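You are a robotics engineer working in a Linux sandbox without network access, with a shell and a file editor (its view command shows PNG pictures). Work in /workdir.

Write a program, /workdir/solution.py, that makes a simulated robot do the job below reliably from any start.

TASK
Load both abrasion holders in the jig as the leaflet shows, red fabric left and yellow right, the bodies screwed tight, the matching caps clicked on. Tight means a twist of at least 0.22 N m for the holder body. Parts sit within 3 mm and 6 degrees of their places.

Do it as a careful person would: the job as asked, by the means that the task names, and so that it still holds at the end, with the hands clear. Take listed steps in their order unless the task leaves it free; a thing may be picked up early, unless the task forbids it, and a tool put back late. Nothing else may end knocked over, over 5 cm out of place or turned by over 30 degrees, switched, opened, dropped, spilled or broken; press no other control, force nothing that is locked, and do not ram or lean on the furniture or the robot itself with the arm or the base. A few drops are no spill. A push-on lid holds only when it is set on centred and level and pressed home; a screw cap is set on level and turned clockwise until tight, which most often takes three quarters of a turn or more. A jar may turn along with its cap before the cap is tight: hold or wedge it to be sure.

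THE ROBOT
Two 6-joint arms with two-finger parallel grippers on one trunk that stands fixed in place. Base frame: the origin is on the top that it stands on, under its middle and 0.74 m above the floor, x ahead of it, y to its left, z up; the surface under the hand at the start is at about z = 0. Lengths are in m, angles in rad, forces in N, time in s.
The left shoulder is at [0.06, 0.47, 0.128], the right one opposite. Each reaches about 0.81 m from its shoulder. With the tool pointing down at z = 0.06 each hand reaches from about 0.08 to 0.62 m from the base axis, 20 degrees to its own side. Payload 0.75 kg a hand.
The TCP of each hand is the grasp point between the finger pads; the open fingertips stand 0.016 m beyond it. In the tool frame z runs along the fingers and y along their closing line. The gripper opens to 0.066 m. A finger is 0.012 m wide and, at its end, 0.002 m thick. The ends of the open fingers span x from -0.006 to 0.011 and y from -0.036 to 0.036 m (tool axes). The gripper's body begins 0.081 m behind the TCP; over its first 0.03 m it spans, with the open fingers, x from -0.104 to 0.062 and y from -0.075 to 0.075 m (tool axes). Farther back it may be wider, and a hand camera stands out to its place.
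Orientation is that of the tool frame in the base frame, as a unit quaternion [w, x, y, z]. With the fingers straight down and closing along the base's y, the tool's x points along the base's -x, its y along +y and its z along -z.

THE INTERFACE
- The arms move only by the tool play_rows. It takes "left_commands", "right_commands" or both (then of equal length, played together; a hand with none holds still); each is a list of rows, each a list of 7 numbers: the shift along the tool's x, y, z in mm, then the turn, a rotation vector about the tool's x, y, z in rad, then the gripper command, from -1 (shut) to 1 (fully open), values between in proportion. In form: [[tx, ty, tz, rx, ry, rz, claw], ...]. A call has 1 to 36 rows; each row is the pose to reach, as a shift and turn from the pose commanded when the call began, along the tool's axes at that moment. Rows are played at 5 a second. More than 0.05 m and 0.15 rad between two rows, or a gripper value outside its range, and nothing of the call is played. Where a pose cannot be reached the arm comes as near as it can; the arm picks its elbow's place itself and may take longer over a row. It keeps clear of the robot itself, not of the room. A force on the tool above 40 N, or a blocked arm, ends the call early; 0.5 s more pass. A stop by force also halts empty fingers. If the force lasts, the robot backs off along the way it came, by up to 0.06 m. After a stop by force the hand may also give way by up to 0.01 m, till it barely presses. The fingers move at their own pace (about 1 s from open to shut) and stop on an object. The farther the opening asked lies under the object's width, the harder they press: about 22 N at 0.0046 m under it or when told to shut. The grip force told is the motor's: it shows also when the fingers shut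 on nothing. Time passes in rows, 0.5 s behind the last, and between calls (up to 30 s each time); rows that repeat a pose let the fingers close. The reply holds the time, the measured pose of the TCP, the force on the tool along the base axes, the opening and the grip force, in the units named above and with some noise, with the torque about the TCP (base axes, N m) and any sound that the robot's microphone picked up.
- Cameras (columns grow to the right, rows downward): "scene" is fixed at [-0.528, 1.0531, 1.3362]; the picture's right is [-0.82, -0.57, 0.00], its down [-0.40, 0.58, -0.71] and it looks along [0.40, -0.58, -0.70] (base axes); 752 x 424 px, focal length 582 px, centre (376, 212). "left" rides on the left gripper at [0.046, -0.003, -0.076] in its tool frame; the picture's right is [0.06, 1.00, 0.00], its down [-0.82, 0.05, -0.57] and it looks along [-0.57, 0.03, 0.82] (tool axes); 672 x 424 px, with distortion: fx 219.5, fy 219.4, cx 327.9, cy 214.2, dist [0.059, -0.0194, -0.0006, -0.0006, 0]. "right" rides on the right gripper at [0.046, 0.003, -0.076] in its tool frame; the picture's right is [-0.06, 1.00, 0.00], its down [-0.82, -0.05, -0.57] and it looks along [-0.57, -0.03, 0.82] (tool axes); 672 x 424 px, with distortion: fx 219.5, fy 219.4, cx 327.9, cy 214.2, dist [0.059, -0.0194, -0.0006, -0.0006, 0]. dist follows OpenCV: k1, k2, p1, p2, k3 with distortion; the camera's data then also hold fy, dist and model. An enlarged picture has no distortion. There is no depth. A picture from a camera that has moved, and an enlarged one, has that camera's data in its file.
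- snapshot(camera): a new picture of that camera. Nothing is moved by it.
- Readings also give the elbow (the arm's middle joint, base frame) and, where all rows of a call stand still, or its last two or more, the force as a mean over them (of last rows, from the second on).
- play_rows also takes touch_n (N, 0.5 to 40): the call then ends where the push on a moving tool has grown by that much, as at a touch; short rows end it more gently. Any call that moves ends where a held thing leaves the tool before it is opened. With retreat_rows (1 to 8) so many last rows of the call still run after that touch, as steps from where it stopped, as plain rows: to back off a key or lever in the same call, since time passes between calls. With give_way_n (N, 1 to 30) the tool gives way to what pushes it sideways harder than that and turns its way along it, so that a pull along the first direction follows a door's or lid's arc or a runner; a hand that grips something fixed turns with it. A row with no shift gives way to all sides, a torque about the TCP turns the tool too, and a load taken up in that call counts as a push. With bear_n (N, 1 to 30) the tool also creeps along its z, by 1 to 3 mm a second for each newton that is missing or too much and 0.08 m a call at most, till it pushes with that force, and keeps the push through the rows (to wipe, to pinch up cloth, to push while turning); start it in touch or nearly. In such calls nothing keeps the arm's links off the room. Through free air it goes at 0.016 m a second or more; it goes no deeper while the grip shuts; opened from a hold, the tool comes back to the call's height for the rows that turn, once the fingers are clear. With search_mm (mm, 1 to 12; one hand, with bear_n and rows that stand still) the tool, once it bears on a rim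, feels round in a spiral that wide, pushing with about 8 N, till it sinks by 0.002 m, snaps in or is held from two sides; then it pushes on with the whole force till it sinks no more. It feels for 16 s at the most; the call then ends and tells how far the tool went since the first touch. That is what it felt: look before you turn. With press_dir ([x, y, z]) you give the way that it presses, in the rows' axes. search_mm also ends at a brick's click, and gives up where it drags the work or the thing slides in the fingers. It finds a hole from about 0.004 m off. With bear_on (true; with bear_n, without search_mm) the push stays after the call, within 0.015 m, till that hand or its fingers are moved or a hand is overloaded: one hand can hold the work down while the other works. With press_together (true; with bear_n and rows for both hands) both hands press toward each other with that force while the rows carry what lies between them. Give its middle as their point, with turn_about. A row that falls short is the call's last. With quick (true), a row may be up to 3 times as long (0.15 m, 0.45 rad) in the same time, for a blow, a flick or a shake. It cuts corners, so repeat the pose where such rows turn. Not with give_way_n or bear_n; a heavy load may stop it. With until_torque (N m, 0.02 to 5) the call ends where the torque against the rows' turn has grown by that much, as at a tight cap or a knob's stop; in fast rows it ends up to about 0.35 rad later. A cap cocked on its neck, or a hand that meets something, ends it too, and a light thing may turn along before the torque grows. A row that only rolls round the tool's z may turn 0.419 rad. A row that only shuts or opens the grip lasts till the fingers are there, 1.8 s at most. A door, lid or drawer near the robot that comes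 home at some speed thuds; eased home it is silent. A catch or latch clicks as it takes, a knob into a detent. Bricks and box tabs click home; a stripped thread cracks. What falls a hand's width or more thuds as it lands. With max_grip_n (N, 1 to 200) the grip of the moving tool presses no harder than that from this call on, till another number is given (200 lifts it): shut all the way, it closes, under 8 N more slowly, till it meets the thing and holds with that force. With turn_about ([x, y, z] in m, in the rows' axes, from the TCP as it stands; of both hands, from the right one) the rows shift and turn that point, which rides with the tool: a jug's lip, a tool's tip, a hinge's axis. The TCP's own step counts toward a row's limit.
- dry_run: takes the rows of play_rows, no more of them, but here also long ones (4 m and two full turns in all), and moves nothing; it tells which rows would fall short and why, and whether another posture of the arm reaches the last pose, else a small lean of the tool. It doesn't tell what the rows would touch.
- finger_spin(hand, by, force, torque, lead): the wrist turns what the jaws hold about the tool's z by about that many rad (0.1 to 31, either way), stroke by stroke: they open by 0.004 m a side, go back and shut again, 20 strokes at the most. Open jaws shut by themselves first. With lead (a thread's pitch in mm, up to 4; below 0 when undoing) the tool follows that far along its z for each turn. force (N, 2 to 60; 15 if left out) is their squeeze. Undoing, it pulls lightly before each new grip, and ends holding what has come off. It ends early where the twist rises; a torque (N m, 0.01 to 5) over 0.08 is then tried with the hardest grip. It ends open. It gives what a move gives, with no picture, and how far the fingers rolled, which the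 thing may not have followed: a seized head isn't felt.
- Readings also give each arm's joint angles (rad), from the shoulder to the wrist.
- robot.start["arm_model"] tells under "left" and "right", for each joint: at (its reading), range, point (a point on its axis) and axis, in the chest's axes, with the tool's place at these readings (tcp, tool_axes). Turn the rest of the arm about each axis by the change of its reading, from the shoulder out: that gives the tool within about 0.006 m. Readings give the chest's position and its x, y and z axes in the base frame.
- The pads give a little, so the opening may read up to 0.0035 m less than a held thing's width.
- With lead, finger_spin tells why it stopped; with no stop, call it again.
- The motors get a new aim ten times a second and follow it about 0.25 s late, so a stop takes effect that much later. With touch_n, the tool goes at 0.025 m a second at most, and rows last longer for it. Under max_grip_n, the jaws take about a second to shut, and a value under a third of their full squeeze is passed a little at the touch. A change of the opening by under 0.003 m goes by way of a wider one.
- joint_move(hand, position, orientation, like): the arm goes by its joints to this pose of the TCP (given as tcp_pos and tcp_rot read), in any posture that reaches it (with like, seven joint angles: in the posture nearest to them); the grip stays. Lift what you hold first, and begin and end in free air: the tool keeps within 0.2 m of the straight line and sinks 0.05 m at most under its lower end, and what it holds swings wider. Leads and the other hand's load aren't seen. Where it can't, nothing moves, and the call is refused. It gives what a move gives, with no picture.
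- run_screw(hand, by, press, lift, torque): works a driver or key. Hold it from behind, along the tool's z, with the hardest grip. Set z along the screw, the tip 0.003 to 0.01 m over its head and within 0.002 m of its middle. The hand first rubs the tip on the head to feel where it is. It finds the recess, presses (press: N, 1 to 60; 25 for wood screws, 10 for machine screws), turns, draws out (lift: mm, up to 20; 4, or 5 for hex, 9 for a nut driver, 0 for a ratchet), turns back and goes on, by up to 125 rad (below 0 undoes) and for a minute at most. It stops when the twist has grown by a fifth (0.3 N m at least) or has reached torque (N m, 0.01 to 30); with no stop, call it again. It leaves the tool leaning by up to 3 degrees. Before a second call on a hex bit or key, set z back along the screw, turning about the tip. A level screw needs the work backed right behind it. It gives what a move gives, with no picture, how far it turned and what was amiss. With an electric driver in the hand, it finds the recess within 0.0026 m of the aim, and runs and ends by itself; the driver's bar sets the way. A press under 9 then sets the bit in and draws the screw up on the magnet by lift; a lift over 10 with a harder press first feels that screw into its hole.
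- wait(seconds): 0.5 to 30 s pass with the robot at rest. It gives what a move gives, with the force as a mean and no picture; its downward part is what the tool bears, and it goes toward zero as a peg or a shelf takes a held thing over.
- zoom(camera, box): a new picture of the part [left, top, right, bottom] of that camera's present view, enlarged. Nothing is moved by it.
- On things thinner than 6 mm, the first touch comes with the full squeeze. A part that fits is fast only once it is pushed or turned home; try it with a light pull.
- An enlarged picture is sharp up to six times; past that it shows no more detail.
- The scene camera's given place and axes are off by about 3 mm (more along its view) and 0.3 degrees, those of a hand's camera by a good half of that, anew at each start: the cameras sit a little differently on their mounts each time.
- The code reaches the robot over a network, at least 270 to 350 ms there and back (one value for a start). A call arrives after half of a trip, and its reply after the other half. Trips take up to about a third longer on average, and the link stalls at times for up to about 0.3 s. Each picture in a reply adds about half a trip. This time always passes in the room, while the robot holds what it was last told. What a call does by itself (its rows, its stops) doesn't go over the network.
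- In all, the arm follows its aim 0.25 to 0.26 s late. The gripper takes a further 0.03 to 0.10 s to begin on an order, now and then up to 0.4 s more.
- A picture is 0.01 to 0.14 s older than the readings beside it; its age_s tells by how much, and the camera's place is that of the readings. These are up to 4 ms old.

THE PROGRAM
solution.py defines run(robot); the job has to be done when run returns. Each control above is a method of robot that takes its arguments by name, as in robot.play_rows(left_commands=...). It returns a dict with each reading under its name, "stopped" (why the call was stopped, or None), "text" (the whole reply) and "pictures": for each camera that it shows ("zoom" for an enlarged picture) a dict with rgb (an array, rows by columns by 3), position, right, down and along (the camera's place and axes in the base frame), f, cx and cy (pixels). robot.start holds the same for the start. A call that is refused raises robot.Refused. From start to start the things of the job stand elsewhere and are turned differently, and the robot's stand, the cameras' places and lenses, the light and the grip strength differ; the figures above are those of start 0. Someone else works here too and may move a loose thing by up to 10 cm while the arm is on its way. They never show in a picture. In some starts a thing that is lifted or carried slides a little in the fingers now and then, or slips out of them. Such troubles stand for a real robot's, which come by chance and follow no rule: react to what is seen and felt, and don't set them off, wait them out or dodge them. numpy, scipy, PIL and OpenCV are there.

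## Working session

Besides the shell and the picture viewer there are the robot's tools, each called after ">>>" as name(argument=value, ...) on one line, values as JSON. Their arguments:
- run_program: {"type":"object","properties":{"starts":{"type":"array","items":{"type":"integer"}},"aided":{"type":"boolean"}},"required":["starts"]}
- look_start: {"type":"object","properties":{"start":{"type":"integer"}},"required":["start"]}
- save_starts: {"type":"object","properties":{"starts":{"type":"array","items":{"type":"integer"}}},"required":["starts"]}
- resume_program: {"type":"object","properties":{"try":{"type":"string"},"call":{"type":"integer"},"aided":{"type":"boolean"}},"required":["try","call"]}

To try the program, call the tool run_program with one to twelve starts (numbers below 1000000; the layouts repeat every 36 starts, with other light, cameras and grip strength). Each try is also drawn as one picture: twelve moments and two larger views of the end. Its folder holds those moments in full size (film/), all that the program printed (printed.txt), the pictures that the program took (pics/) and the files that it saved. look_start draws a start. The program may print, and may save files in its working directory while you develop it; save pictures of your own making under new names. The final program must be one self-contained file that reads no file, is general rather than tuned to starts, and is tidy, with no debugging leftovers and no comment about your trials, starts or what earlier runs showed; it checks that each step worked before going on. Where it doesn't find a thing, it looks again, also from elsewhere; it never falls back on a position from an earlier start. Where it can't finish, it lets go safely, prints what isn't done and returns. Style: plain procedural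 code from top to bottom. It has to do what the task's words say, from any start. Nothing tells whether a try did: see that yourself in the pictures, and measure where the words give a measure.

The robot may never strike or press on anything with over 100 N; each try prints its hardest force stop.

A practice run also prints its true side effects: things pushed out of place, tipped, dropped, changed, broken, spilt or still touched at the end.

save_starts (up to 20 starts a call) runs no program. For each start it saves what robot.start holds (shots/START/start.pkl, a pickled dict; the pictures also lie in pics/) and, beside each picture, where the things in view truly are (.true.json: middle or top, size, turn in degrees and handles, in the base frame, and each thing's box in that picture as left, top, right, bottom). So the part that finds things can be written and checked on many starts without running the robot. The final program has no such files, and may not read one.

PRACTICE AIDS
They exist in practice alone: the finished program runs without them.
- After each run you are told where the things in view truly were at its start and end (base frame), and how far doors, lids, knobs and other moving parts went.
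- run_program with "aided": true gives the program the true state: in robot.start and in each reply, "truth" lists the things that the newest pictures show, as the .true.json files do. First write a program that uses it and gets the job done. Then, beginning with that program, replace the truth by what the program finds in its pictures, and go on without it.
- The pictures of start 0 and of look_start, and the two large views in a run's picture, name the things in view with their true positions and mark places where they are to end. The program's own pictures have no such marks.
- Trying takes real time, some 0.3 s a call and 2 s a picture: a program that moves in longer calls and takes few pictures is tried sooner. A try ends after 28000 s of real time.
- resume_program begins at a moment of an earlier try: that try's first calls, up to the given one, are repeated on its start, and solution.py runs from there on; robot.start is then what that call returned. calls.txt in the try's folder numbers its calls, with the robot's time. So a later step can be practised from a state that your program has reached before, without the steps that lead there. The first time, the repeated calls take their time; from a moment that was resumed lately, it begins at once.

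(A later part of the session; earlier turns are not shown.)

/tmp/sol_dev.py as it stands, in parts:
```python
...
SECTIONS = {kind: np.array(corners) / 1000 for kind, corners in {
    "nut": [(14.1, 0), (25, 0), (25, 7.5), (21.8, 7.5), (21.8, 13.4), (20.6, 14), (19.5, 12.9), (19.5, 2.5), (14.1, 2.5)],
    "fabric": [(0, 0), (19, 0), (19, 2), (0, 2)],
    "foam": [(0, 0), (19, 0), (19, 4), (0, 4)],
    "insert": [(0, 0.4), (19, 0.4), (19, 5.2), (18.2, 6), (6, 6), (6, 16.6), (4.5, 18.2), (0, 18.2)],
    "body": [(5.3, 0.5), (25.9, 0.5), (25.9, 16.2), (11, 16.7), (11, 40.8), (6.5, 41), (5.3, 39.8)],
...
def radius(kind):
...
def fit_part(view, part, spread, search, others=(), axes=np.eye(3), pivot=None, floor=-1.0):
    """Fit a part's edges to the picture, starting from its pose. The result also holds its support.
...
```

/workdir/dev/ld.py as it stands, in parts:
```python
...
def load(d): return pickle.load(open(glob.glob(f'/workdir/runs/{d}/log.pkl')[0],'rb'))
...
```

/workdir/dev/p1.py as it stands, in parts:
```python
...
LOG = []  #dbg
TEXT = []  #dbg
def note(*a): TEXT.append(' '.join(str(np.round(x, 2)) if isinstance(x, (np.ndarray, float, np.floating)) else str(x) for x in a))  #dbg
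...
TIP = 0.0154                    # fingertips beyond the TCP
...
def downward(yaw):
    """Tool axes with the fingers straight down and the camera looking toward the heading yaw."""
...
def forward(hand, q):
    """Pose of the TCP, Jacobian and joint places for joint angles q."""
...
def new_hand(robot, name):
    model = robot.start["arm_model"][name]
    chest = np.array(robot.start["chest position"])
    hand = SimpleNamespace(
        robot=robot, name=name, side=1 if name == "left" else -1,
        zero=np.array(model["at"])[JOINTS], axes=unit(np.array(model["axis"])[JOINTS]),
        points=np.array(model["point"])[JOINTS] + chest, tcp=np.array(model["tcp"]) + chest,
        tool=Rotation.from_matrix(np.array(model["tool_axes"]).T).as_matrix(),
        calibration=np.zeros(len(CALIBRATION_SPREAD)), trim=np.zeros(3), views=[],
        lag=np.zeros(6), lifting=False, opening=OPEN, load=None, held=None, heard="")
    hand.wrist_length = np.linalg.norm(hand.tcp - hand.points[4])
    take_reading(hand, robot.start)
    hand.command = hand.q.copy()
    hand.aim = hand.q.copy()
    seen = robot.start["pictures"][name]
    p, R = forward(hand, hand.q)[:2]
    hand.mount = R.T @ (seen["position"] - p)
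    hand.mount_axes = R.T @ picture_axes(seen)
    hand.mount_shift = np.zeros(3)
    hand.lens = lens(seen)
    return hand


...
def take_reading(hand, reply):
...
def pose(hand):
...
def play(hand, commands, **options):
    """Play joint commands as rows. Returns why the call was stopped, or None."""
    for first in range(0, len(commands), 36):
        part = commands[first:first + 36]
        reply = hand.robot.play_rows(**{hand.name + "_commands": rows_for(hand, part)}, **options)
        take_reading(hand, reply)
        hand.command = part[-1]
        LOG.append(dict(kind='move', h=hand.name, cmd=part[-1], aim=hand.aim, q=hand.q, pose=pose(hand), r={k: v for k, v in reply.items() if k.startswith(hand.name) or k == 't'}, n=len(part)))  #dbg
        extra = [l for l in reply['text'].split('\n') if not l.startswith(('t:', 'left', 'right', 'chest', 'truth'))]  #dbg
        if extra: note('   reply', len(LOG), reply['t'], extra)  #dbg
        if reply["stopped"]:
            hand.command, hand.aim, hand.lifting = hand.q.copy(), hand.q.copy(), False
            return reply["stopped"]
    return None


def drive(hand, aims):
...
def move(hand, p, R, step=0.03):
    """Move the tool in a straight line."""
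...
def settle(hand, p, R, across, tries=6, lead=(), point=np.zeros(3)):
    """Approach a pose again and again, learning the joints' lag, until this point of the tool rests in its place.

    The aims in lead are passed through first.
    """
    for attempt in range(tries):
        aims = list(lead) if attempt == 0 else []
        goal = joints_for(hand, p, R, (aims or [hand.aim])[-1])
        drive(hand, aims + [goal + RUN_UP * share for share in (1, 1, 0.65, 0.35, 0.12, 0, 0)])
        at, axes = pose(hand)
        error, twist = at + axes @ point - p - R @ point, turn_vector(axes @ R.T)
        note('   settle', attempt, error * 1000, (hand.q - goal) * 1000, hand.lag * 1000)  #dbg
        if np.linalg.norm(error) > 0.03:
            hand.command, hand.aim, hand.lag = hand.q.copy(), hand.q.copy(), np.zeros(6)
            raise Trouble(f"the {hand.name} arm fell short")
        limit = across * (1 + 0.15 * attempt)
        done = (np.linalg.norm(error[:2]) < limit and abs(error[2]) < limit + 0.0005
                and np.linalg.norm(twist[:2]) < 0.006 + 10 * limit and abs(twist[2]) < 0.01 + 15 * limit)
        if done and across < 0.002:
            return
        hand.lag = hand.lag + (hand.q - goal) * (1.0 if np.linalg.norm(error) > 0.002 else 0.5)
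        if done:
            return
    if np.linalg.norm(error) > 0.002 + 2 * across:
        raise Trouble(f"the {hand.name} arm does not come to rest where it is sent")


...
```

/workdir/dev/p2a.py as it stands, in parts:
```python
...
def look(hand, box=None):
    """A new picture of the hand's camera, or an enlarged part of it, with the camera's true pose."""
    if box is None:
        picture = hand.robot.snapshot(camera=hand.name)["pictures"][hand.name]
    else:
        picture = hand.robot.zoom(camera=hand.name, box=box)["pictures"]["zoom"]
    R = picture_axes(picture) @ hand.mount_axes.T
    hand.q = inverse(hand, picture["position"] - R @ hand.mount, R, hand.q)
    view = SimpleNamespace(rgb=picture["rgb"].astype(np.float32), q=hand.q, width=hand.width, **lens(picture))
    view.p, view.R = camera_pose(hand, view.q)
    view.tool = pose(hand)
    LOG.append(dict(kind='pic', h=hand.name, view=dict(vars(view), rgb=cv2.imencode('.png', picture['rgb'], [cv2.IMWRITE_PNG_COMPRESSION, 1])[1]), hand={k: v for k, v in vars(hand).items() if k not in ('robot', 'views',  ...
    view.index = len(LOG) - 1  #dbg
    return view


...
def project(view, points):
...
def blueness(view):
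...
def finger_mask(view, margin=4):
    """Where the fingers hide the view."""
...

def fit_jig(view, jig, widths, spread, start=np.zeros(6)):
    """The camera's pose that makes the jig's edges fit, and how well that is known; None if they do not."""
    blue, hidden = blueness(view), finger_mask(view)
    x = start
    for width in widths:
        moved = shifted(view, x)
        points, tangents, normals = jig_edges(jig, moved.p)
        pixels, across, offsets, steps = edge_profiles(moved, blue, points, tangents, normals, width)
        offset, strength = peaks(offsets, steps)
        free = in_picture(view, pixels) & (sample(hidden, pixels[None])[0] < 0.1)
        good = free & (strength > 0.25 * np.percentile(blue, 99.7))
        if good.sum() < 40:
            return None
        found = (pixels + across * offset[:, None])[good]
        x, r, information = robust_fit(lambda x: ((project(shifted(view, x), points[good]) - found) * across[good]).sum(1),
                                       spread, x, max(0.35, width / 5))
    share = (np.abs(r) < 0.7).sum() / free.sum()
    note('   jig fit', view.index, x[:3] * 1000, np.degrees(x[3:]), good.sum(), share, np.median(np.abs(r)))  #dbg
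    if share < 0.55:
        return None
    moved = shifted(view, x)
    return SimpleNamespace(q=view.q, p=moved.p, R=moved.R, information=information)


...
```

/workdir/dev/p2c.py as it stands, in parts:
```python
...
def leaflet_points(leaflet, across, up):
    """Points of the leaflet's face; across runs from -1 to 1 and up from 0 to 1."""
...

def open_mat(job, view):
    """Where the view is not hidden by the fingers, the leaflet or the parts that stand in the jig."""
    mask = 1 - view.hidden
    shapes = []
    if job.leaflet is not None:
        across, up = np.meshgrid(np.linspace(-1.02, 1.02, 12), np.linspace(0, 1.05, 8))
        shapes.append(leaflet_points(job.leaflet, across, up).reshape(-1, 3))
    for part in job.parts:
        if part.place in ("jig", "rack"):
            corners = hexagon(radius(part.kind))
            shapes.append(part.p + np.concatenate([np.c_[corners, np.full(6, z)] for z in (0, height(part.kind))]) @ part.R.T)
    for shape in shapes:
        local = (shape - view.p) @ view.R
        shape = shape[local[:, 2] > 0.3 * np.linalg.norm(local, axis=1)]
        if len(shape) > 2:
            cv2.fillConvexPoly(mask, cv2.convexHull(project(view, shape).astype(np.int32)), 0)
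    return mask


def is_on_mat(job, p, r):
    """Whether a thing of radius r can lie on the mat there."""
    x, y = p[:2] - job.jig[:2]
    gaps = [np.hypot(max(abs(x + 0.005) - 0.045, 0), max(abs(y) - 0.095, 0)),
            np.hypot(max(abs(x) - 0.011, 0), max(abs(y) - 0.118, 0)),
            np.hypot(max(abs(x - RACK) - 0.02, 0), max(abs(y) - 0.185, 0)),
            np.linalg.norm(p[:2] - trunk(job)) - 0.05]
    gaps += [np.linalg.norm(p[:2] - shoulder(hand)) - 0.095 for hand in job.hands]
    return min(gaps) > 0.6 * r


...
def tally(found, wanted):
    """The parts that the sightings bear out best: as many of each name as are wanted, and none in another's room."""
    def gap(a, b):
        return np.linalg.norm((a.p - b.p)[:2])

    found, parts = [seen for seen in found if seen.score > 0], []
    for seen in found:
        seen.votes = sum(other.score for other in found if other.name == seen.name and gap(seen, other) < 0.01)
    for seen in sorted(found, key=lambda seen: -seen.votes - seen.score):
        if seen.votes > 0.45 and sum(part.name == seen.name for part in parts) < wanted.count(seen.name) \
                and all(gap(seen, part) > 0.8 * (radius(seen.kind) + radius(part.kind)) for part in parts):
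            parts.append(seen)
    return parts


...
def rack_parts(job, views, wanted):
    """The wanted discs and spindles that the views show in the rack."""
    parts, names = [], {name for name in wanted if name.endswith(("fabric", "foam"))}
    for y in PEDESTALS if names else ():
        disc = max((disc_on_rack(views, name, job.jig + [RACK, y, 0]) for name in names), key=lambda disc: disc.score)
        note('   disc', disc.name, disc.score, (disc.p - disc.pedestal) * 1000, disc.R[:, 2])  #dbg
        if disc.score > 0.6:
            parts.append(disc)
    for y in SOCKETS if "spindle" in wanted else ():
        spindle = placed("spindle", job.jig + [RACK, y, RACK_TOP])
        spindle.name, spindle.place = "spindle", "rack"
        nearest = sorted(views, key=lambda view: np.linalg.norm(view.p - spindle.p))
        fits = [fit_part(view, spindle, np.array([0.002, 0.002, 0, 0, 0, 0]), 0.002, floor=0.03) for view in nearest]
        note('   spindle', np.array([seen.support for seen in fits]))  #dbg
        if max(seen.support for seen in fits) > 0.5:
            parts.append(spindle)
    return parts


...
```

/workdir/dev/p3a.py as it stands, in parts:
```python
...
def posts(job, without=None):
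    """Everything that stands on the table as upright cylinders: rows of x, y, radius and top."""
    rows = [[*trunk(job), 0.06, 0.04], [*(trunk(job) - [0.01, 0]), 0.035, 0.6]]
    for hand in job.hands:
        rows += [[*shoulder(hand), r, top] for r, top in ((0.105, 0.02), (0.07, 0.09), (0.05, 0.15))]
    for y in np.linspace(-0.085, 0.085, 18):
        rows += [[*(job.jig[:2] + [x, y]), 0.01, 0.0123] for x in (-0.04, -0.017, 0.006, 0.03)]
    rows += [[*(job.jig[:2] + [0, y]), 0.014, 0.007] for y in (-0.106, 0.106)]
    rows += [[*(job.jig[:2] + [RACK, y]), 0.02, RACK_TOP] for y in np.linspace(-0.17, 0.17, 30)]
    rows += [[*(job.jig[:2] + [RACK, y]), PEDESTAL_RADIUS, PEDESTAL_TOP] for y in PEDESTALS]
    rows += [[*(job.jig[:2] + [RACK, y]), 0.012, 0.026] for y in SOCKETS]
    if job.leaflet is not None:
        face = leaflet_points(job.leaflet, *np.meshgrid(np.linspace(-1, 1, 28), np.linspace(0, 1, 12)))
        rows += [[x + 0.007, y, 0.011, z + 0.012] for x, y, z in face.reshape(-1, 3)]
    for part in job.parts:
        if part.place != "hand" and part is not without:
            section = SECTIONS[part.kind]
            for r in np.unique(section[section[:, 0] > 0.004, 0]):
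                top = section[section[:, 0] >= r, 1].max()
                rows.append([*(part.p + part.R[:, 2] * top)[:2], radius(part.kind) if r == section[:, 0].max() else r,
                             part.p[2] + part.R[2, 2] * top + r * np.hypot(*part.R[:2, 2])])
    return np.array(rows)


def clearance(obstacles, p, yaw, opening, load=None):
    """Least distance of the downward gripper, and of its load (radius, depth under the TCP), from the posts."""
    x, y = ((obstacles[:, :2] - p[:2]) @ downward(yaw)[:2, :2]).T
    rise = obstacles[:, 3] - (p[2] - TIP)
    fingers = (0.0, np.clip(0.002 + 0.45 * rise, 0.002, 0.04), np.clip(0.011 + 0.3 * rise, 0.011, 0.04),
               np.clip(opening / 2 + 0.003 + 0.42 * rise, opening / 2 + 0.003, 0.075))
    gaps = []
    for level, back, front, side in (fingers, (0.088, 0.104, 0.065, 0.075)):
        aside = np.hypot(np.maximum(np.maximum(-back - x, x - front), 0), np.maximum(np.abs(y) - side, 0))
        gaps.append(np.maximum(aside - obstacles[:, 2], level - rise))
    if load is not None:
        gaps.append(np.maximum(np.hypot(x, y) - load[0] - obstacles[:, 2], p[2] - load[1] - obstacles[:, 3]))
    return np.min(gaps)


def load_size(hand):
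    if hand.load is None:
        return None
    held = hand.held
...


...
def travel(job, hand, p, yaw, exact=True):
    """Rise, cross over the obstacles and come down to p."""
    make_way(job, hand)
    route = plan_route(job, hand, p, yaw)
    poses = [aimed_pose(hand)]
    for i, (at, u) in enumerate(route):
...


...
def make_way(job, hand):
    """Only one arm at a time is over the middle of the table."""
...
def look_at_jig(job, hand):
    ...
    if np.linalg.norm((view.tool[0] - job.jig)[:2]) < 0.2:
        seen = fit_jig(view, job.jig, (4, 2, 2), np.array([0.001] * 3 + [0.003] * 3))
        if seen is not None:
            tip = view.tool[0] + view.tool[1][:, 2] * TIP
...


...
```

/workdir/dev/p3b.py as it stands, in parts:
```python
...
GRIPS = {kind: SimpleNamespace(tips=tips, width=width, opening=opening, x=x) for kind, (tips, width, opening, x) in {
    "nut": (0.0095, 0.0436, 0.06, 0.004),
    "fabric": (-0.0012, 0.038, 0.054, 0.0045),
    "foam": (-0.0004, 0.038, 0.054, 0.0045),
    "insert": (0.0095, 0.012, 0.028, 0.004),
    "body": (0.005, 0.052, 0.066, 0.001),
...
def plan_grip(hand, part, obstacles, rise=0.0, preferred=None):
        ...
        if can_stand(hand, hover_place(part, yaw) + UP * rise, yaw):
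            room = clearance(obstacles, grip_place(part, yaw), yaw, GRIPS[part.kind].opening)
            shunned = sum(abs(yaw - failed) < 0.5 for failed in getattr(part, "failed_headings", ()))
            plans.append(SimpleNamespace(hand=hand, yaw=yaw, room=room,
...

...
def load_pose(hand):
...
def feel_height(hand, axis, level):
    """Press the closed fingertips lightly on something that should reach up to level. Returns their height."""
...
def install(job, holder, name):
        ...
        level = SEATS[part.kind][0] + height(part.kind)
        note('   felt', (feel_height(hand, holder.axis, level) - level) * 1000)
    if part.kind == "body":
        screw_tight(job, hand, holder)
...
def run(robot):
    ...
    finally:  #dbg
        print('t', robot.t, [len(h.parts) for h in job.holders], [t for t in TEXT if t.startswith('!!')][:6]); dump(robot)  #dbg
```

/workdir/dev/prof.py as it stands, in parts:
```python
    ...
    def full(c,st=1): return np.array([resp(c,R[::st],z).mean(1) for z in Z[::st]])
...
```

View /tmp/m.png

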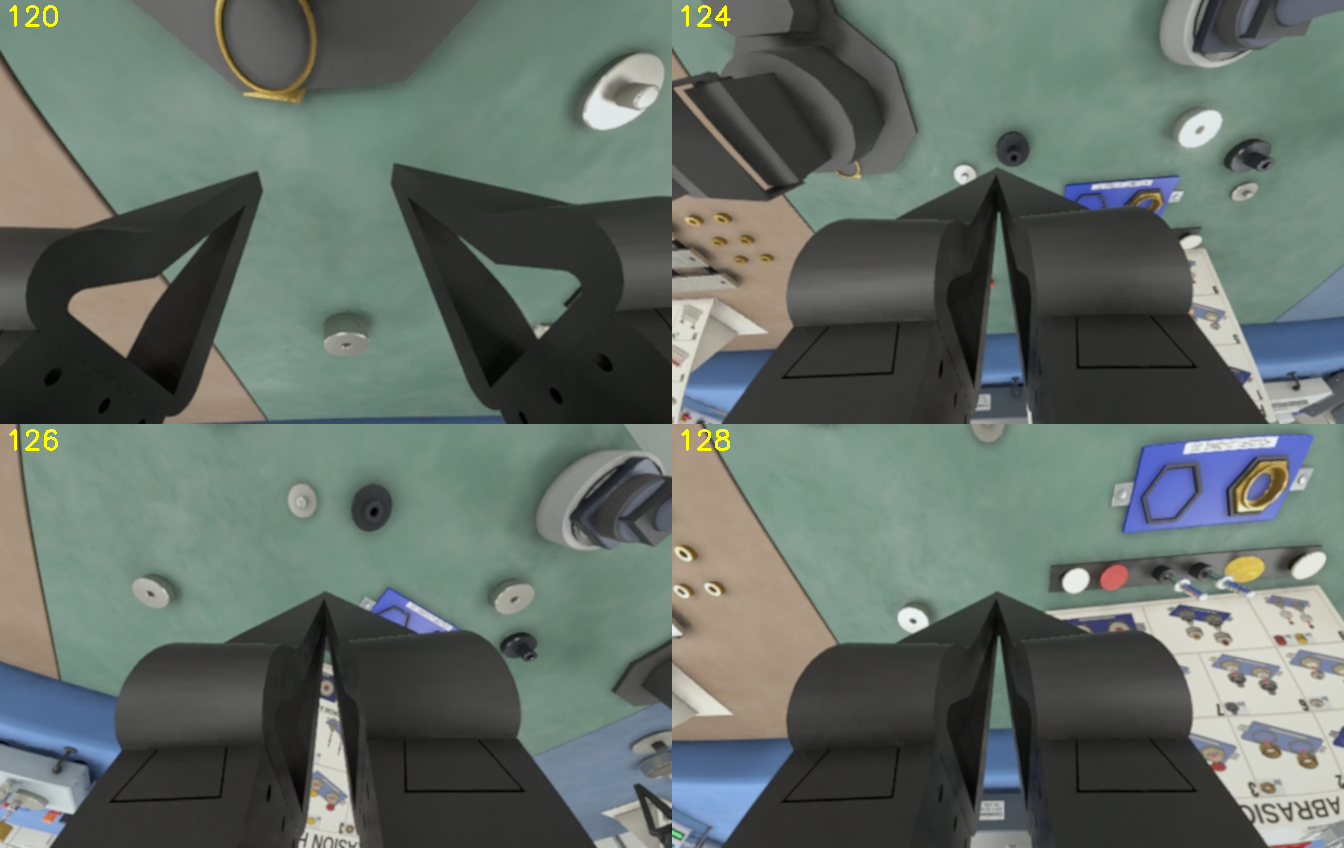

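```bash
cd /workdir/dev; python - <<'E'
def sub(f,a,b,n=1):
    s=open(f).read(); assert s.count(a)>=1,(f,a); open(f,'w').write(s.replace(a,b))
sub('p2a.py','''def fit_jig(view, jig, widths, spread, start=np.zeros(6)):''','''def fit_jig(view, jig, widths, spread, start=np.zeros(6), covered=0):''')
sub('p2a.py','''    blue, hidden = blueness(view), finger_mask(view)
''','''    blue, hidden = blueness(view), finger_mask(view) + covered
''')
s=open('p2c.py').read(); a=s.index('def open_mat'); b=s.index('def is_on_mat')
s=s[:a]+'''def cover(view, shapes):
    """Where these shapes, each given by its corners, hide the view."""
    mask = np.zeros(view.rgb.shape[:2], np.float32)
    for shape in shapes:
        local = (shape - view.p) @ view.R
        shape = shape[local[:, 2] > 0.3 * np.linalg.norm(local, axis=1)]
        if len(shape) > 2:
            cv2.fillConvexPoly(mask, cv2.convexHull(project(view, shape).astype(np.int32)), 1)
    return mask


def tiers(part):
    """A part as a stack of cylinders: radius and height of each."""
    section = SECTIONS[part.kind]
    return [(radius(part.kind) if r == section[:, 0].max() else r, section[section[:, 0] >= r, 1].max())
            for r in np.unique(section[section[:, 0] > 0.004, 0])]


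def part_shapes(parts):
    angles = np.linspace(0, 2 * np.pi, 16, endpoint=False)
    return [part.p + np.concatenate([np.c_[r * np.cos(angles), r * np.sin(angles), np.full(16, z)] for z in (0, up)]) @ part.R.T
            for part in parts for r, up in tiers(part)]


def open_mat(job, view):
    """Where the view is not hidden by the fingers and their load, the leaflet or the parts in the jig and rack."""
    shapes = part_shapes([part for part in job.parts if part.place in ("jig", "rack")] + view.load)
    if job.leaflet is not None:
        across, up = np.meshgrid(np.linspace(-1.02, 1.02, 12), np.linspace(0, 1.05, 8))
        shapes.append(leaflet_points(job.leaflet, across, up).reshape(-1, 3))
    return (1 - view.hidden) * (1 - cover(view, shapes))


'''+s[b:]
open('p2c.py','w').write(s)
sub('p2a.py','''    view.tool = pose(hand)
    LOG''','''    view.tool, view.load = pose(hand), [load_pose(hand)] if hand.load else []
    LOG''')
sub('p2c.py','''    for seen in sorted(found, key=lambda seen: -seen.votes - seen.score):''','''    # An insert also passes for a foam disc, so these are given out last.
    for seen in sorted(found, key=lambda seen: (seen.name == "foam", -seen.votes - seen.score)):''')
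sub('p2c.py','disc.score > 0.6:','disc.score > 0.4:')
sub('p2c.py','''        nearest = sorted(views, key=lambda view: np.linalg.norm(view.p - spindle.p))
        fits = [fit_part(view, spindle, np.array([0.002, 0.002, 0, 0, 0, 0]), 0.002, floor=0.03) for view in nearest]
        note('   spindle', np.array([seen.support for seen in fits]))  #dbg
        if max(seen.support for seen in fits) > 0.5:
''','''        spread = np.array([0.002, 0.002, 0, 0, 0, 0])
        if any(fit_part(view, spindle, spread, 0.002, floor=0.03).support > 0.6 for view in views):
''')
sub('p3a.py','''            section = SECTIONS[part.kind]
            for r in np.unique(section[section[:, 0] > 0.004, 0]):
                top = section[section[:, 0] >= r, 1].max()
                rows.append([*(part.p + part.R[:, 2] * top)[:2], radius(part.kind) if r == section[:, 0].max() else r,
                             part.p[2] + part.R[2, 2] * top + r * np.hypot(*part.R[:2, 2])])
''','''            for r, up in tiers(part):
                x, y, z = part.p + part.R[:, 2] * up
                rows.append([x, y, r, z + r * np.hypot(*part.R[:2, 2])])
''')
s=open('p3a.py').read(); a=s.index('def clearance'); b=s.index('def load_size')
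s=s[:a]+'''def clearance(obstacles, p, yaw, opening, load=None, shut=0.0):
    """Least distance of the downward gripper, and of its load (radius, depth under the TCP), from the posts.

    The fingers take up the room between the openings shut and opening.
    """
    x, y = ((obstacles[:, :2] - p[:2]) @ downward(yaw)[:2, :2]).T
    y, rise = np.abs(y), obstacles[:, 3] - (p[2] - TIP)
    fingers = (0.0, np.clip(0.002 + 0.45 * rise, 0.002, 0.04), np.clip(0.011 + 0.3 * rise, 0.011, 0.04), shut / 2,
               np.clip(opening / 2 + 0.003 + 0.42 * rise, opening / 2 + 0.003, 0.075))
    gaps = []
    for level, back, front, inner, outer in (fingers, (0.088, 0.104, 0.065, 0.0, 0.075)):
        aside = np.hypot(np.clip(x, -back, front) - x, np.clip(y, inner, outer) - y)
        gaps.append(np.maximum(aside - obstacles[:, 2], level - rise))
    if load is not None:
        gaps.append(np.maximum(np.hypot(x, y) - load[0] - obstacles[:, 2], p[2] - load[1] - obstacles[:, 3]))
    return np.min(gaps)


'''+s[b:]
open('p3a.py','w').write(s)
sub('p3b.py','''yaw, GRIPS[part.kind].opening)
            shunned''','''yaw, GRIPS[part.kind].opening, None, GRIPS[part.kind].width)
            shunned''')
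sub('p3a.py','''        seen = fit_jig(view, job.jig, (4, 2, 2), np.array([0.001] * 3 + [0.003] * 3))
''','''        covered = cover(view, part_shapes([part for part in job.parts if part.place != "hand"] + view.load))
        seen = fit_jig(view, job.jig, (4, 2, 2), np.array([0.001] * 3 + [0.003] * 3), covered=covered)
''')
sub('p3a.py','''    make_way(job, hand)
    route = plan_route''','''    make_way(job, hand)
    anchor(hand)
    route = plan_route''')
sub('p1.py','''            hand.command, hand.aim, hand.lifting = hand.q.copy(), hand.q.copy(), False
            return reply["stopped"]
    return None

''','''            hand.command, hand.aim, hand.lifting, hand.adrift = hand.q.copy(), hand.q.copy(), False, True
            return reply["stopped"]
    return None


def anchor(hand):
    """Rows count from the commanded pose, which is known only roughly after a stop: set it anew, in free air."""
    if hand.adrift:
        p, R = forward(hand, hand.command)[:2]
        x, y, z, w = Rotation.from_matrix(R).as_quat().tolist()
        reply = hand.robot.joint_move(hand=hand.name, position=p.tolist(), orientation=[w, x, y, z],
                                      like=np.insert(hand.command, 2, 0).tolist())
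        before = hand.q  #dbg
        take_reading(hand, reply)
        note('   anchor', reply['t'], (hand.q - before) * 1000, (hand.q - hand.command) * 1000, [l for l in reply['text'].split('\\n') if not l.startswith(('t:', 'left', 'right', 'chest', 'truth'))])  #dbg
        hand.adrift = False

''')
sub('p1.py','lag=np.zeros(6), lifting=False,','lag=np.zeros(6), lifting=False, adrift=True,')
sub('p1.py','''            hand.command, hand.aim, hand.lag = hand.q.copy(), hand.q.copy(), np.zeros(6)
''','''            hand.command, hand.aim, hand.lag, hand.adrift = hand.q.copy(), hand.q.copy(), np.zeros(6), True
''')
sub('p3b.py','''    for hand in job.hands:
        move(hand, np.array([0.27, 0.42''','''    for hand in job.hands:
        anchor(hand)
        move(hand, np.array([0.27, 0.42''')
sub('p3b.py',"""        note('   felt', (feel_height(hand, holder.axis, level) - level) * 1000)
""","""        felt = feel_height(hand, holder.axis, level)
        note('   felt', (felt - level) * 1000)  #dbg
""")
sub('p3b.py',"""[t for t in TEXT if t.startswith('!!')][:6])""","""[t[11:75] for t in TEXT if t.startswith('!!')][:6])""")
E
python build.py
```

```text
1711 lines
```

>>> run_program(starts=[0,2,3,4,7,12,14,17], aided=true)

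```text
start 0: the program ran to its end; ended at 1364 s after 557 calls; force stops 0; side effects: none; picture: runs/015_start0/film.png
truly, at the start (base frame, m): ring nut middle [0.264, 0.15, 0.007], turned 140.0 degrees; red fabric disc middle [0.364, -0.125, 0.02], turned 87.0 degrees; foam disc middle [0.362, 0.125, 0.021], turned 90.0 degrees; steel insert middle [0.097, 0.006, 0.009], turned -170.0 degrees; spindle middle [0.362, -0.014, 0.051], turned 90.0 degrees; loading weight middle [0.34, 0.306, 0.012], turned -37.0 degrees; ring nut middle [0.467, -0.396, 0.007], turned -158.0 degrees; yellow fabric disc middle [0.362, 0.055, 0.02], turned 90.0 degrees; foam disc middle [0.362, -0.205, 0.021], turned 90.0 degrees; steel insert middle [0.153, -0.184, 0.009], turned 133.0 degrees; spindle middle [0.362, -0.066, 0.051], turned 90.0 degrees; loading weight middle [0.267, -0.407, 0.012], turned 76.0 degrees; holder body middle [0.071, 0.253, 0.021], turned 145.0 degrees; red marker cap middle [0.181, 0.006, 0.008], turned -2.0 degrees; holder body middle [0.029, -0.258, 0.021], turned -29.0 degrees; yellow marker cap middle [0.151, 0.18, 0.008], turned -9.0 degrees
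truly, at the end (base frame, m): ring nut middle [0.262, 0.01, 0.015], turned 90.0 degrees; spindle middle [0.362, -0.014, 0.051], turned 90.0 degrees; loading weight middle [0.34, 0.306, 0.012], turned -37.0 degrees; ring nut middle [0.262, -0.09, 0.015], turned -89.0 degrees; spindle middle [0.362, -0.066, 0.051], turned 90.0 degrees; loading weight middle [0.267, -0.407, 0.012], turned 76.0 degrees; holder body middle [0.262, 0.01, 0.037], turned 168.0 degrees; red marker cap middle [0.181, 0.006, 0.008], turned -2.0 degrees; holder body middle [0.263, -0.09, 0.042], turned 140.0 degrees; yellow marker cap middle [0.151, 0.18, 0.008], turned -9.0 degrees; sieve cover middle [0.202, 0.745, 0.014], turned -90.0 degrees; leaflet middle [0.553, 0.091, 0.133], turned -91.0 degrees
Stopped: no body was found
t 1363.8 [5, 4] ['the body does not get tight', 'no body was found', 'no body was found', 'no body was found']

start 2: the program ran to its end; ended at 379 s after 160 calls; force stops 0; side effects: ab ring0 is still touched; picture: runs/015_start2/film.png
truly, at the start (base frame, m): ring nut middle [0.35, 0.218, 0.007], turned 81.0 degrees; red fabric disc middle [0.361, -0.187, 0.02], turned 87.0 degrees; foam disc middle [0.362, 0.075, 0.021], turned 90.0 degrees; steel insert middle [0.147, 0.013, 0.009], turned -174.0 degrees; spindle middle [0.362, -0.064, 0.051], turned 90.0 degrees; loading weight middle [0.301, 0.33, 0.012], turned -17.0 degrees; ring nut middle [0.244, -0.564, 0.007], turned -153.0 degrees; yellow fabric disc middle [0.363, 0.015, 0.02], turned 89.0 degrees; foam disc middle [0.362, -0.255, 0.021], turned 90.0 degrees; steel insert middle [0.272, -0.43, 0.009], turned 101.0 degrees; spindle middle [0.362, -0.116, 0.051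], turned 90.0 degrees; loading weight middle [0.493, -0.366, 0.012], turned -118.0 degrees; holder body middle [0.206, 0.187, 0.021], turned 140.0 degrees; red marker cap middle [0.226, -0.232, 0.008], turned -154.0 degrees; holder body middle [0.367, -0.535, 0.021], turned -164.0 degrees; yellow marker cap middle [0.106, 0.128, 0.008], turned 86.0 degrees
truly, at the end (base frame, m): ring nut middle [0.141, -0.101, 0.029], turned 91.0 degrees; red fabric disc middle [0.361, -0.187, 0.02], turned 87.0 degrees; foam disc middle [0.362, 0.075, 0.021], turned 90.0 degrees; steel insert middle [0.147, 0.013, 0.009], turned -174.0 degrees; spindle middle [0.362, -0.064, 0.051], turned 90.0 degrees; loading weight middle [0.301, 0.33, 0.012], turned -17.0 degrees; ring nut middle [0.244, -0.564, 0.007], turned -153.0 degrees; yellow fabric disc middle [0.363, 0.015, 0.02], turned 89.0 degrees; foam disc middle [0.362, -0.255, 0.021], turned 90.0 degrees; steel insert middle [0.272, -0.43, 0.009], turned 101.0 degrees; spindle middle [0.362, -0.116, 0.051], turned 90.0 degrees; loading weight middle [0.493, -0.366, 0.012], turned -118.0 degrees; holder body middle [0.206, 0.187, 0.021], turned 140.0 degrees; red marker cap middle [0.193, -0.317, 0.008], turned -152.0 degrees; yellow marker cap middle [0.106, 0.128, 0.008], turned 86.0 degrees; sieve cover middle [0.202, 0.695, 0.014], turned -90.0 degrees
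Stopped: the right arm finds no free way
t 378.8 [0, 0] ['the left arm does not come to rest where it is sent', 'the right arm finds no free way', 'the right arm finds no free way', 'the right arm finds no free way']

start 3: the program ran to its end; ended at 390 s after 165 calls; force stops 0; side effects: ab ring1 is still touched; picture: runs/015_start3/film.png
truly, at the start (base frame, m): ring nut middle [0.189, 0.137, 0.007], turned -108.0 degrees; red fabric disc middle [0.364, -0.112, 0.014], turned 91.0 degrees; foam disc middle [0.362, 0.125, 0.021], turned 90.0 degrees; steel insert middle [0.306, 0.3, 0.009], turned 20.0 degrees; spindle middle [0.362, -0.014, 0.051], turned 90.0 degrees; loading weight middle [0.148, -0.063, 0.012], turned -12.0 degrees; ring nut middle [0.05, -0.114, 0.007], turned 60.0 degrees; yellow fabric disc middle [0.362, 0.055, 0.02], turned 90.0 degrees; foam disc middle [0.363, -0.206, 0.021], turned 90.0 degrees; steel insert middle [0.299, -0.266, 0.009], turned -154.0 degrees; spindle middle [0.362, -0.066, 0.051], turned 90.0 degrees; loading weight middle [0.414, -0.325, 0.012], turned 107.0 degrees; holder body middle [0.11, 0.239, 0.021], turned -146.0 degrees; red marker cap middle [0.141, -0.322, 0.008], turned -161.0 degrees; holder body middle [0.29, -0.468, 0.021], turned 160.0 degrees; yellow marker cap middle [0.272, 0.242, 0.008], turned 141.0 degrees
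truly, at the end (base frame, m): ring nut middle [0.262, 0.01, 0.015], turned -150.0 degrees; red fabric disc middle [0.364, -0.112, 0.014], turned 91.0 degrees; foam disc middle [0.362, 0.125, 0.021], turned 90.0 degrees; steel insert middle [0.306, 0.3, 0.009], turned 20.0 degrees; spindle middle [0.362, -0.014, 0.051], turned 90.0 degrees; loading weight middle [0.148, -0.063, 0.012], turned -12.0 degrees; ring nut middle [0.185, -0.1, 0.011], turned 110.0 degrees; yellow fabric disc middle [0.362, 0.055, 0.02], turned 90.0 degrees; foam disc middle [0.363, -0.206, 0.021], turned 90.0 degrees; steel insert middle [0.299, -0.266, 0.009], turned -154.0 degrees; spindle middle [0.362, -0.066, 0.051], turned 90.0 degrees; loading weight middle [0.414, -0.325, 0.012], turned 107.0 degrees; holder body middle [0.11, 0.239, 0.021], turned -146.0 degrees; red marker cap middle [0.141, -0.322, 0.008], turned -161.0 degrees; holder body middle [0.29, -0.468, 0.021], turned 160.0 degrees; yellow marker cap middle [0.272, 0.242, 0.008], turned 141.0 degrees
Stopped: the right hand does not hold the nut
t 389.4 [1, 0] ['the right arm was stopped (stopped in row 13 (right hand): the h', 'the right arm was stopped (stopped in row 13 (right hand): the h', 'the right hand does not hold the nut', 'the right hand does not hold the nut']

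start 4: the program ran to its end; ended at 1798 s after 790 calls; force stops 0; side effects: none; picture: runs/015_start4/film.png
truly, at the start (base frame, m): ring nut middle [0.112, 0.093, 0.007], turned -80.0 degrees; red fabric disc middle [0.364, -0.141, 0.02], turned 89.0 degrees; foam disc middle [0.366, 0.121, 0.021], turned 90.0 degrees; steel insert middle [0.248, 0.16, 0.009], turned -87.0 degrees; spindle middle [0.362, -0.014, 0.051], turned 90.0 degrees; loading weight middle [0.251, 0.279, 0.012], turned -78.0 degrees; ring nut middle [0.284, -0.217, 0.007], turned -110.0 degrees; yellow fabric disc middle [0.362, 0.055, 0.02], turned 90.0 degrees; foam disc middle [0.362, -0.205, 0.021], turned 90.0 degrees; steel insert middle [0.196, -0.426, 0.009], turned 167.0 degrees; spindle middle [0.362, -0.066, 0.051], turned 90.0 degrees; loading weight middle [0.428, -0.311, 0.012], turned -8.0 degrees; holder body middle [0.158, 0.274, 0.021], turned 64.0 degrees; red marker cap middle [0.137, -0.143, 0.008], turned -99.0 degrees; holder body middle [0.372, -0.506, 0.021], turned -1.0 degrees; yellow marker cap middle [0.126, -0.017, 0.008], turned 174.0 degrees
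truly, at the end (base frame, m): ring nut middle [0.262, 0.01, 0.015], turned -92.0 degrees; spindle middle [0.362, -0.014, 0.051], turned 90.0 degrees; loading weight middle [0.223, 0.227, 0.012], turned -74.0 degrees; ring nut middle [0.262, -0.09, 0.015], turned -88.0 degrees; spindle middle [0.362, -0.066, 0.051], turned 90.0 degrees; loading weight middle [0.428, -0.311, 0.012], turned -8.0 degrees; holder body middle [0.262, 0.01, 0.037], turned 57.0 degrees; red marker cap middle [0.137, -0.143, 0.008], turned -99.0 degrees; holder body middle [0.262, -0.09, 0.042], turned 9.0 degrees; yellow marker cap middle [0.126, -0.017, 0.008], turned 174.0 degrees; sieve cover middle [0.202, 0.745, 0.014], turned -90.0 degrees; leaflet middle [0.562, 0.065, 0.133], turned -74.0 degrees
Stopped: no body was found
t 1797.4 [5, 4] ['the insert does not go in', 'the right arm does not come to rest where it is sent', 'the body does not get tight', 'no body was found', 'no body was found']

start 7: the program ran to its end; ended at 532 s after 212 calls; force stops 0; side effects: none; picture: runs/015_start7/film.png
truly, at the start (base frame, m): ring nut middle [0.405, 0.296, 0.007], turned 163.0 degrees; red fabric disc middle [0.313, -0.064, 0.015], turned 94.0 degrees; foam disc middle [0.308, 0.173, 0.021], turned 92.0 degrees; steel insert middle [0.183, 0.25, 0.009], turned 5.0 degrees; spindle middle [0.312, 0.036, 0.051], turned 90.0 degrees; loading weight middle [0.218, 0.186, 0.012], turned -94.0 degrees; ring nut middle [0.104, 0.003, 0.007], turned -125.0 degrees; yellow fabric disc middle [0.312, 0.097, 0.02], turned 90.0 degrees; foam disc middle [0.314, -0.137, 0.017], turned 98.0 degrees; steel insert middle [0.2, -0.228, 0.009], turned -52.0 degrees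; spindle middle [0.312, -0.016, 0.051], turned 90.0 degrees; loading weight middle [0.079, -0.296, 0.012], turned -104.0 degrees; holder body middle [0.047, 0.295, 0.021], turned 22.0 degrees; red marker cap middle [0.353, -0.395, 0.008], turned -44.0 degrees; holder body middle [0.348, -0.286, 0.021], turned -115.0 degrees; yellow marker cap middle [0.26, 0.296, 0.008], turned -141.0 degrees
truly, at the end (base frame, m): ring nut middle [0.212, 0.06, 0.015], turned -30.0 degrees; red fabric disc middle [0.313, -0.064, 0.015], turned 94.0 degrees; foam disc middle [0.308, 0.173, 0.021], turned 92.0 degrees; steel insert middle [0.183, 0.25, 0.009], turned 5.0 degrees; spindle middle [0.312, 0.036, 0.051], turned 90.0 degrees; loading weight middle [0.262, 0.242, 0.012], turned -99.0 degrees; ring nut middle [0.203, -0.048, 0.02], turned -52.0 degrees; yellow fabric disc middle [0.312, 0.097, 0.02], turned 90.0 degrees; foam disc middle [0.314, -0.137, 0.017], turned 98.0 degrees; steel insert middle [0.2, -0.228, 0.009], turned -52.0 degrees; spindle middle [0.312, -0.016, 0.051], turned 90.0 degrees; loading weight middle [0.079, -0.296, 0.012], turned -104.0 degrees; holder body middle [0.047, 0.295, 0.021], turned 22.0 degrees; red marker cap middle [0.353, -0.395, 0.008], turned -44.0 degrees; holder body middle [0.348, -0.286, 0.021], turned -115.0 degrees; yellow marker cap middle [0.26, 0.296, 0.008], turned -141.0 degrees
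Stopped: no nut was found
t 531.0 [1, 0] ['the right arm was stopped (stopped in row 6 (right hand): the he', 'no nut was found', 'no nut was found', 'no nut was found']

start 12: the program ran to its end; ended at 1278 s after 604 calls; force stops 0; side effects: none; picture: runs/015_start12/film.png
truly, at the start (base frame, m): ring nut middle [0.168, 0.129, 0.007], turned -173.0 degrees; red fabric disc middle [0.361, -0.122, 0.018], turned 84.0 degrees; foam disc middle [0.367, 0.131, 0.021], turned 89.0 degrees; steel insert middle [0.258, 0.117, 0.009], turned -75.0 degrees; spindle middle [0.362, -0.014, 0.051], turned 90.0 degrees; loading weight middle [0.198, 0.349, 0.012], turned -126.0 degrees; ring nut middle [0.096, -0.297, 0.007], turned 8.0 degrees; yellow fabric disc middle [0.362, 0.055, 0.02], turned 90.0 degrees; foam disc middle [0.361, -0.206, 0.021], turned 86.0 degrees; steel insert middle [0.229, -0.297, 0.009], turned -61.0 degrees; spindle middle [0.362, -0.066, 0.051], turned 90.0 degrees; loading weight middle [0.134, -0.083, 0.012], turned -106.0 degrees; holder body middle [0.445, 0.146, 0.021], turned -162.0 degrees; red marker cap middle [0.42, -0.192, 0.008], turned -2.0 degrees; holder body middle [0.137, -0.164, 0.021], turned 71.0 degrees; yellow marker cap middle [0.315, 0.019, 0.008], turned 85.0 degrees
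truly, at the end (base frame, m): ring nut middle [0.262, 0.01, 0.015], turned 148.0 degrees; spindle middle [0.362, -0.014, 0.051], turned 90.0 degrees; loading weight middle [0.198, 0.349, 0.012], turned -126.0 degrees; ring nut middle [0.262, -0.09, 0.015], turned 31.0 degrees; spindle middle [0.362, -0.066, 0.051], turned 90.0 degrees; loading weight middle [0.134, -0.083, 0.012], turned -106.0 degrees; holder body middle [0.262, 0.01, 0.037], turned 20.0 degrees; red marker cap middle [0.42, -0.192, 0.008], turned -2.0 degrees; holder body middle [0.262, -0.09, 0.042], turned -29.0 degrees; yellow marker cap middle [0.315, 0.019, 0.008], turned 85.0 degrees; leaflet middle [0.55, -0.121, 0.133], turned -88.0 degrees; sieve cover middle [0.202, 0.745, 0.014], turned -90.0 degrees
Stopped: no body was found
t 1277.0 [5, 4] ['the body does not get tight', 'no body was found', 'no body was found', 'no body was found']

start 14: the program ran to its end; ended at 1319 s after 562 calls; force stops 0; side effects: none; picture: runs/015_start14/film.png
truly, at the start (base frame, m): ring nut middle [0.124, 0.259, 0.007], turned 7.0 degrees; red fabric disc middle [0.362, -0.135, 0.02], turned 90.0 degrees; foam disc middle [0.361, 0.101, 0.015], turned 94.0 degrees; steel insert middle [0.255, 0.24, 0.009], turned -121.0 degrees; spindle middle [0.362, -0.014, 0.051], turned 90.0 degrees; loading weight middle [0.423, 0.238, 0.012], turned 114.0 degrees; ring nut middle [0.165, -0.039, 0.007], turned -170.0 degrees; yellow fabric disc middle [0.363, 0.041, 0.018], turned 96.0 degrees; foam disc middle [0.362, -0.205, 0.021], turned 90.0 degrees; steel insert middle [0.42, -0.176, 0.009], turned -99.0 degrees; spindle middle [0.362, -0.066, 0.051], turned 90.0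 degrees; loading weight middle [0.161, -0.112, 0.012], turned -3.0 degrees; holder body middle [0.255, 0.33, 0.021], turned 48.0 degrees; red marker cap middle [0.363, -0.465, 0.008], turned 15.0 degrees; holder body middle [0.214, -0.434, 0.021], turned 66.0 degrees; yellow marker cap middle [0.244, 0.141, 0.008], turned -180.0 degrees
truly, at the end (base frame, m): ring nut middle [0.262, 0.01, 0.015], turned -32.0 degrees; spindle middle [0.362, -0.014, 0.051], turned 90.0 degrees; loading weight middle [0.423, 0.238, 0.012], turned 114.0 degrees; ring nut middle [0.262, -0.09, 0.015], turned -149.0 degrees; spindle middle [0.362, -0.066, 0.051], turned 90.0 degrees; loading weight middle [0.161, -0.112, 0.012], turned -3.0 degrees; holder body middle [0.262, 0.01, 0.037], turned 21.0 degrees; holder body middle [0.262, -0.09, 0.042], turned 43.0 degrees; yellow marker cap middle [0.244, 0.141, 0.008], turned -180.0 degrees; leaflet middle [0.585, -0.063, 0.133], turned -87.0 degrees; sieve cover middle [0.202, 0.745, 0.014], turned -90.0 degrees
Stopped: no body was found
t 1318.5 [5, 4] ['the body does not get tight', 'no body was found', 'no body was found', 'no body was found']

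start 17: the program ran to its end; ended at 1694 s after 729 calls; force stops 0; side effects: none; picture: runs/015_start17/film.png
truly, at the start (base frame, m): ring nut middle [0.272, 0.125, 0.007], turned 9.0 degrees; red fabric disc middle [0.365, -0.122, 0.018], turned 94.0 degrees; foam disc middle [0.362, 0.125, 0.021], turned 90.0 degrees; steel insert middle [0.475, 0.294, 0.009], turned -96.0 degrees; spindle middle [0.362, -0.014, 0.051], turned 90.0 degrees; loading weight middle [0.173, 0.176, 0.012], turned -155.0 degrees; ring nut middle [0.063, -0.214, 0.007], turned 49.0 degrees; yellow fabric disc middle [0.359, 0.062, 0.02], turned 88.0 degrees; foam disc middle [0.366, -0.207, 0.021], turned 88.0 degrees; steel insert middle [0.431, -0.065, 0.009], turned 7.0 degrees; spindle middle [0.362, -0.066, 0.051], turned 90.0 degrees; loading weight middle [0.395, -0.299, 0.012], turned 150.0 degrees; holder body middle [0.199, 0.427, 0.021], turned -25.0 degrees; red marker cap middle [0.221, -0.283, 0.008], turned -33.0 degrees; holder body middle [0.201, -0.47, 0.021], turned 160.0 degrees; yellow marker cap middle [0.158, 0.08, 0.008], turned -168.0 degrees
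truly, at the end (base frame, m): ring nut middle [0.262, 0.01, 0.015], turned -32.0 degrees; spindle middle [0.362, -0.014, 0.051], turned 90.0 degrees; loading weight middle [0.173, 0.176, 0.012], turned -155.0 degrees; ring nut middle [0.262, -0.09, 0.015], turned 32.0 degrees; spindle middle [0.362, -0.066, 0.051], turned 90.0 degrees; loading weight middle [0.395, -0.299, 0.012], turned 150.0 degrees; holder body middle [0.262, 0.01, 0.037], turned -72.0 degrees; red marker cap middle [0.221, -0.283, 0.008], turned -33.0 degrees; holder body middle [0.262, -0.09, 0.042], turned 70.0 degrees; yellow marker cap middle [0.158, 0.08, 0.008], turned -168.0 degrees; leaflet middle [0.587, 0.016, 0.133], turned -88.0 degrees; sieve cover middle [0.202, 0.745, 0.014], turned -90.0 degrees
Stopped: no body was found
t 1693.6 [5, 4] ['the nut is not where it was', 'the nut does not go in', 'the body does not get tight', 'no body was found', 'no body was found', 'no body was found']
```

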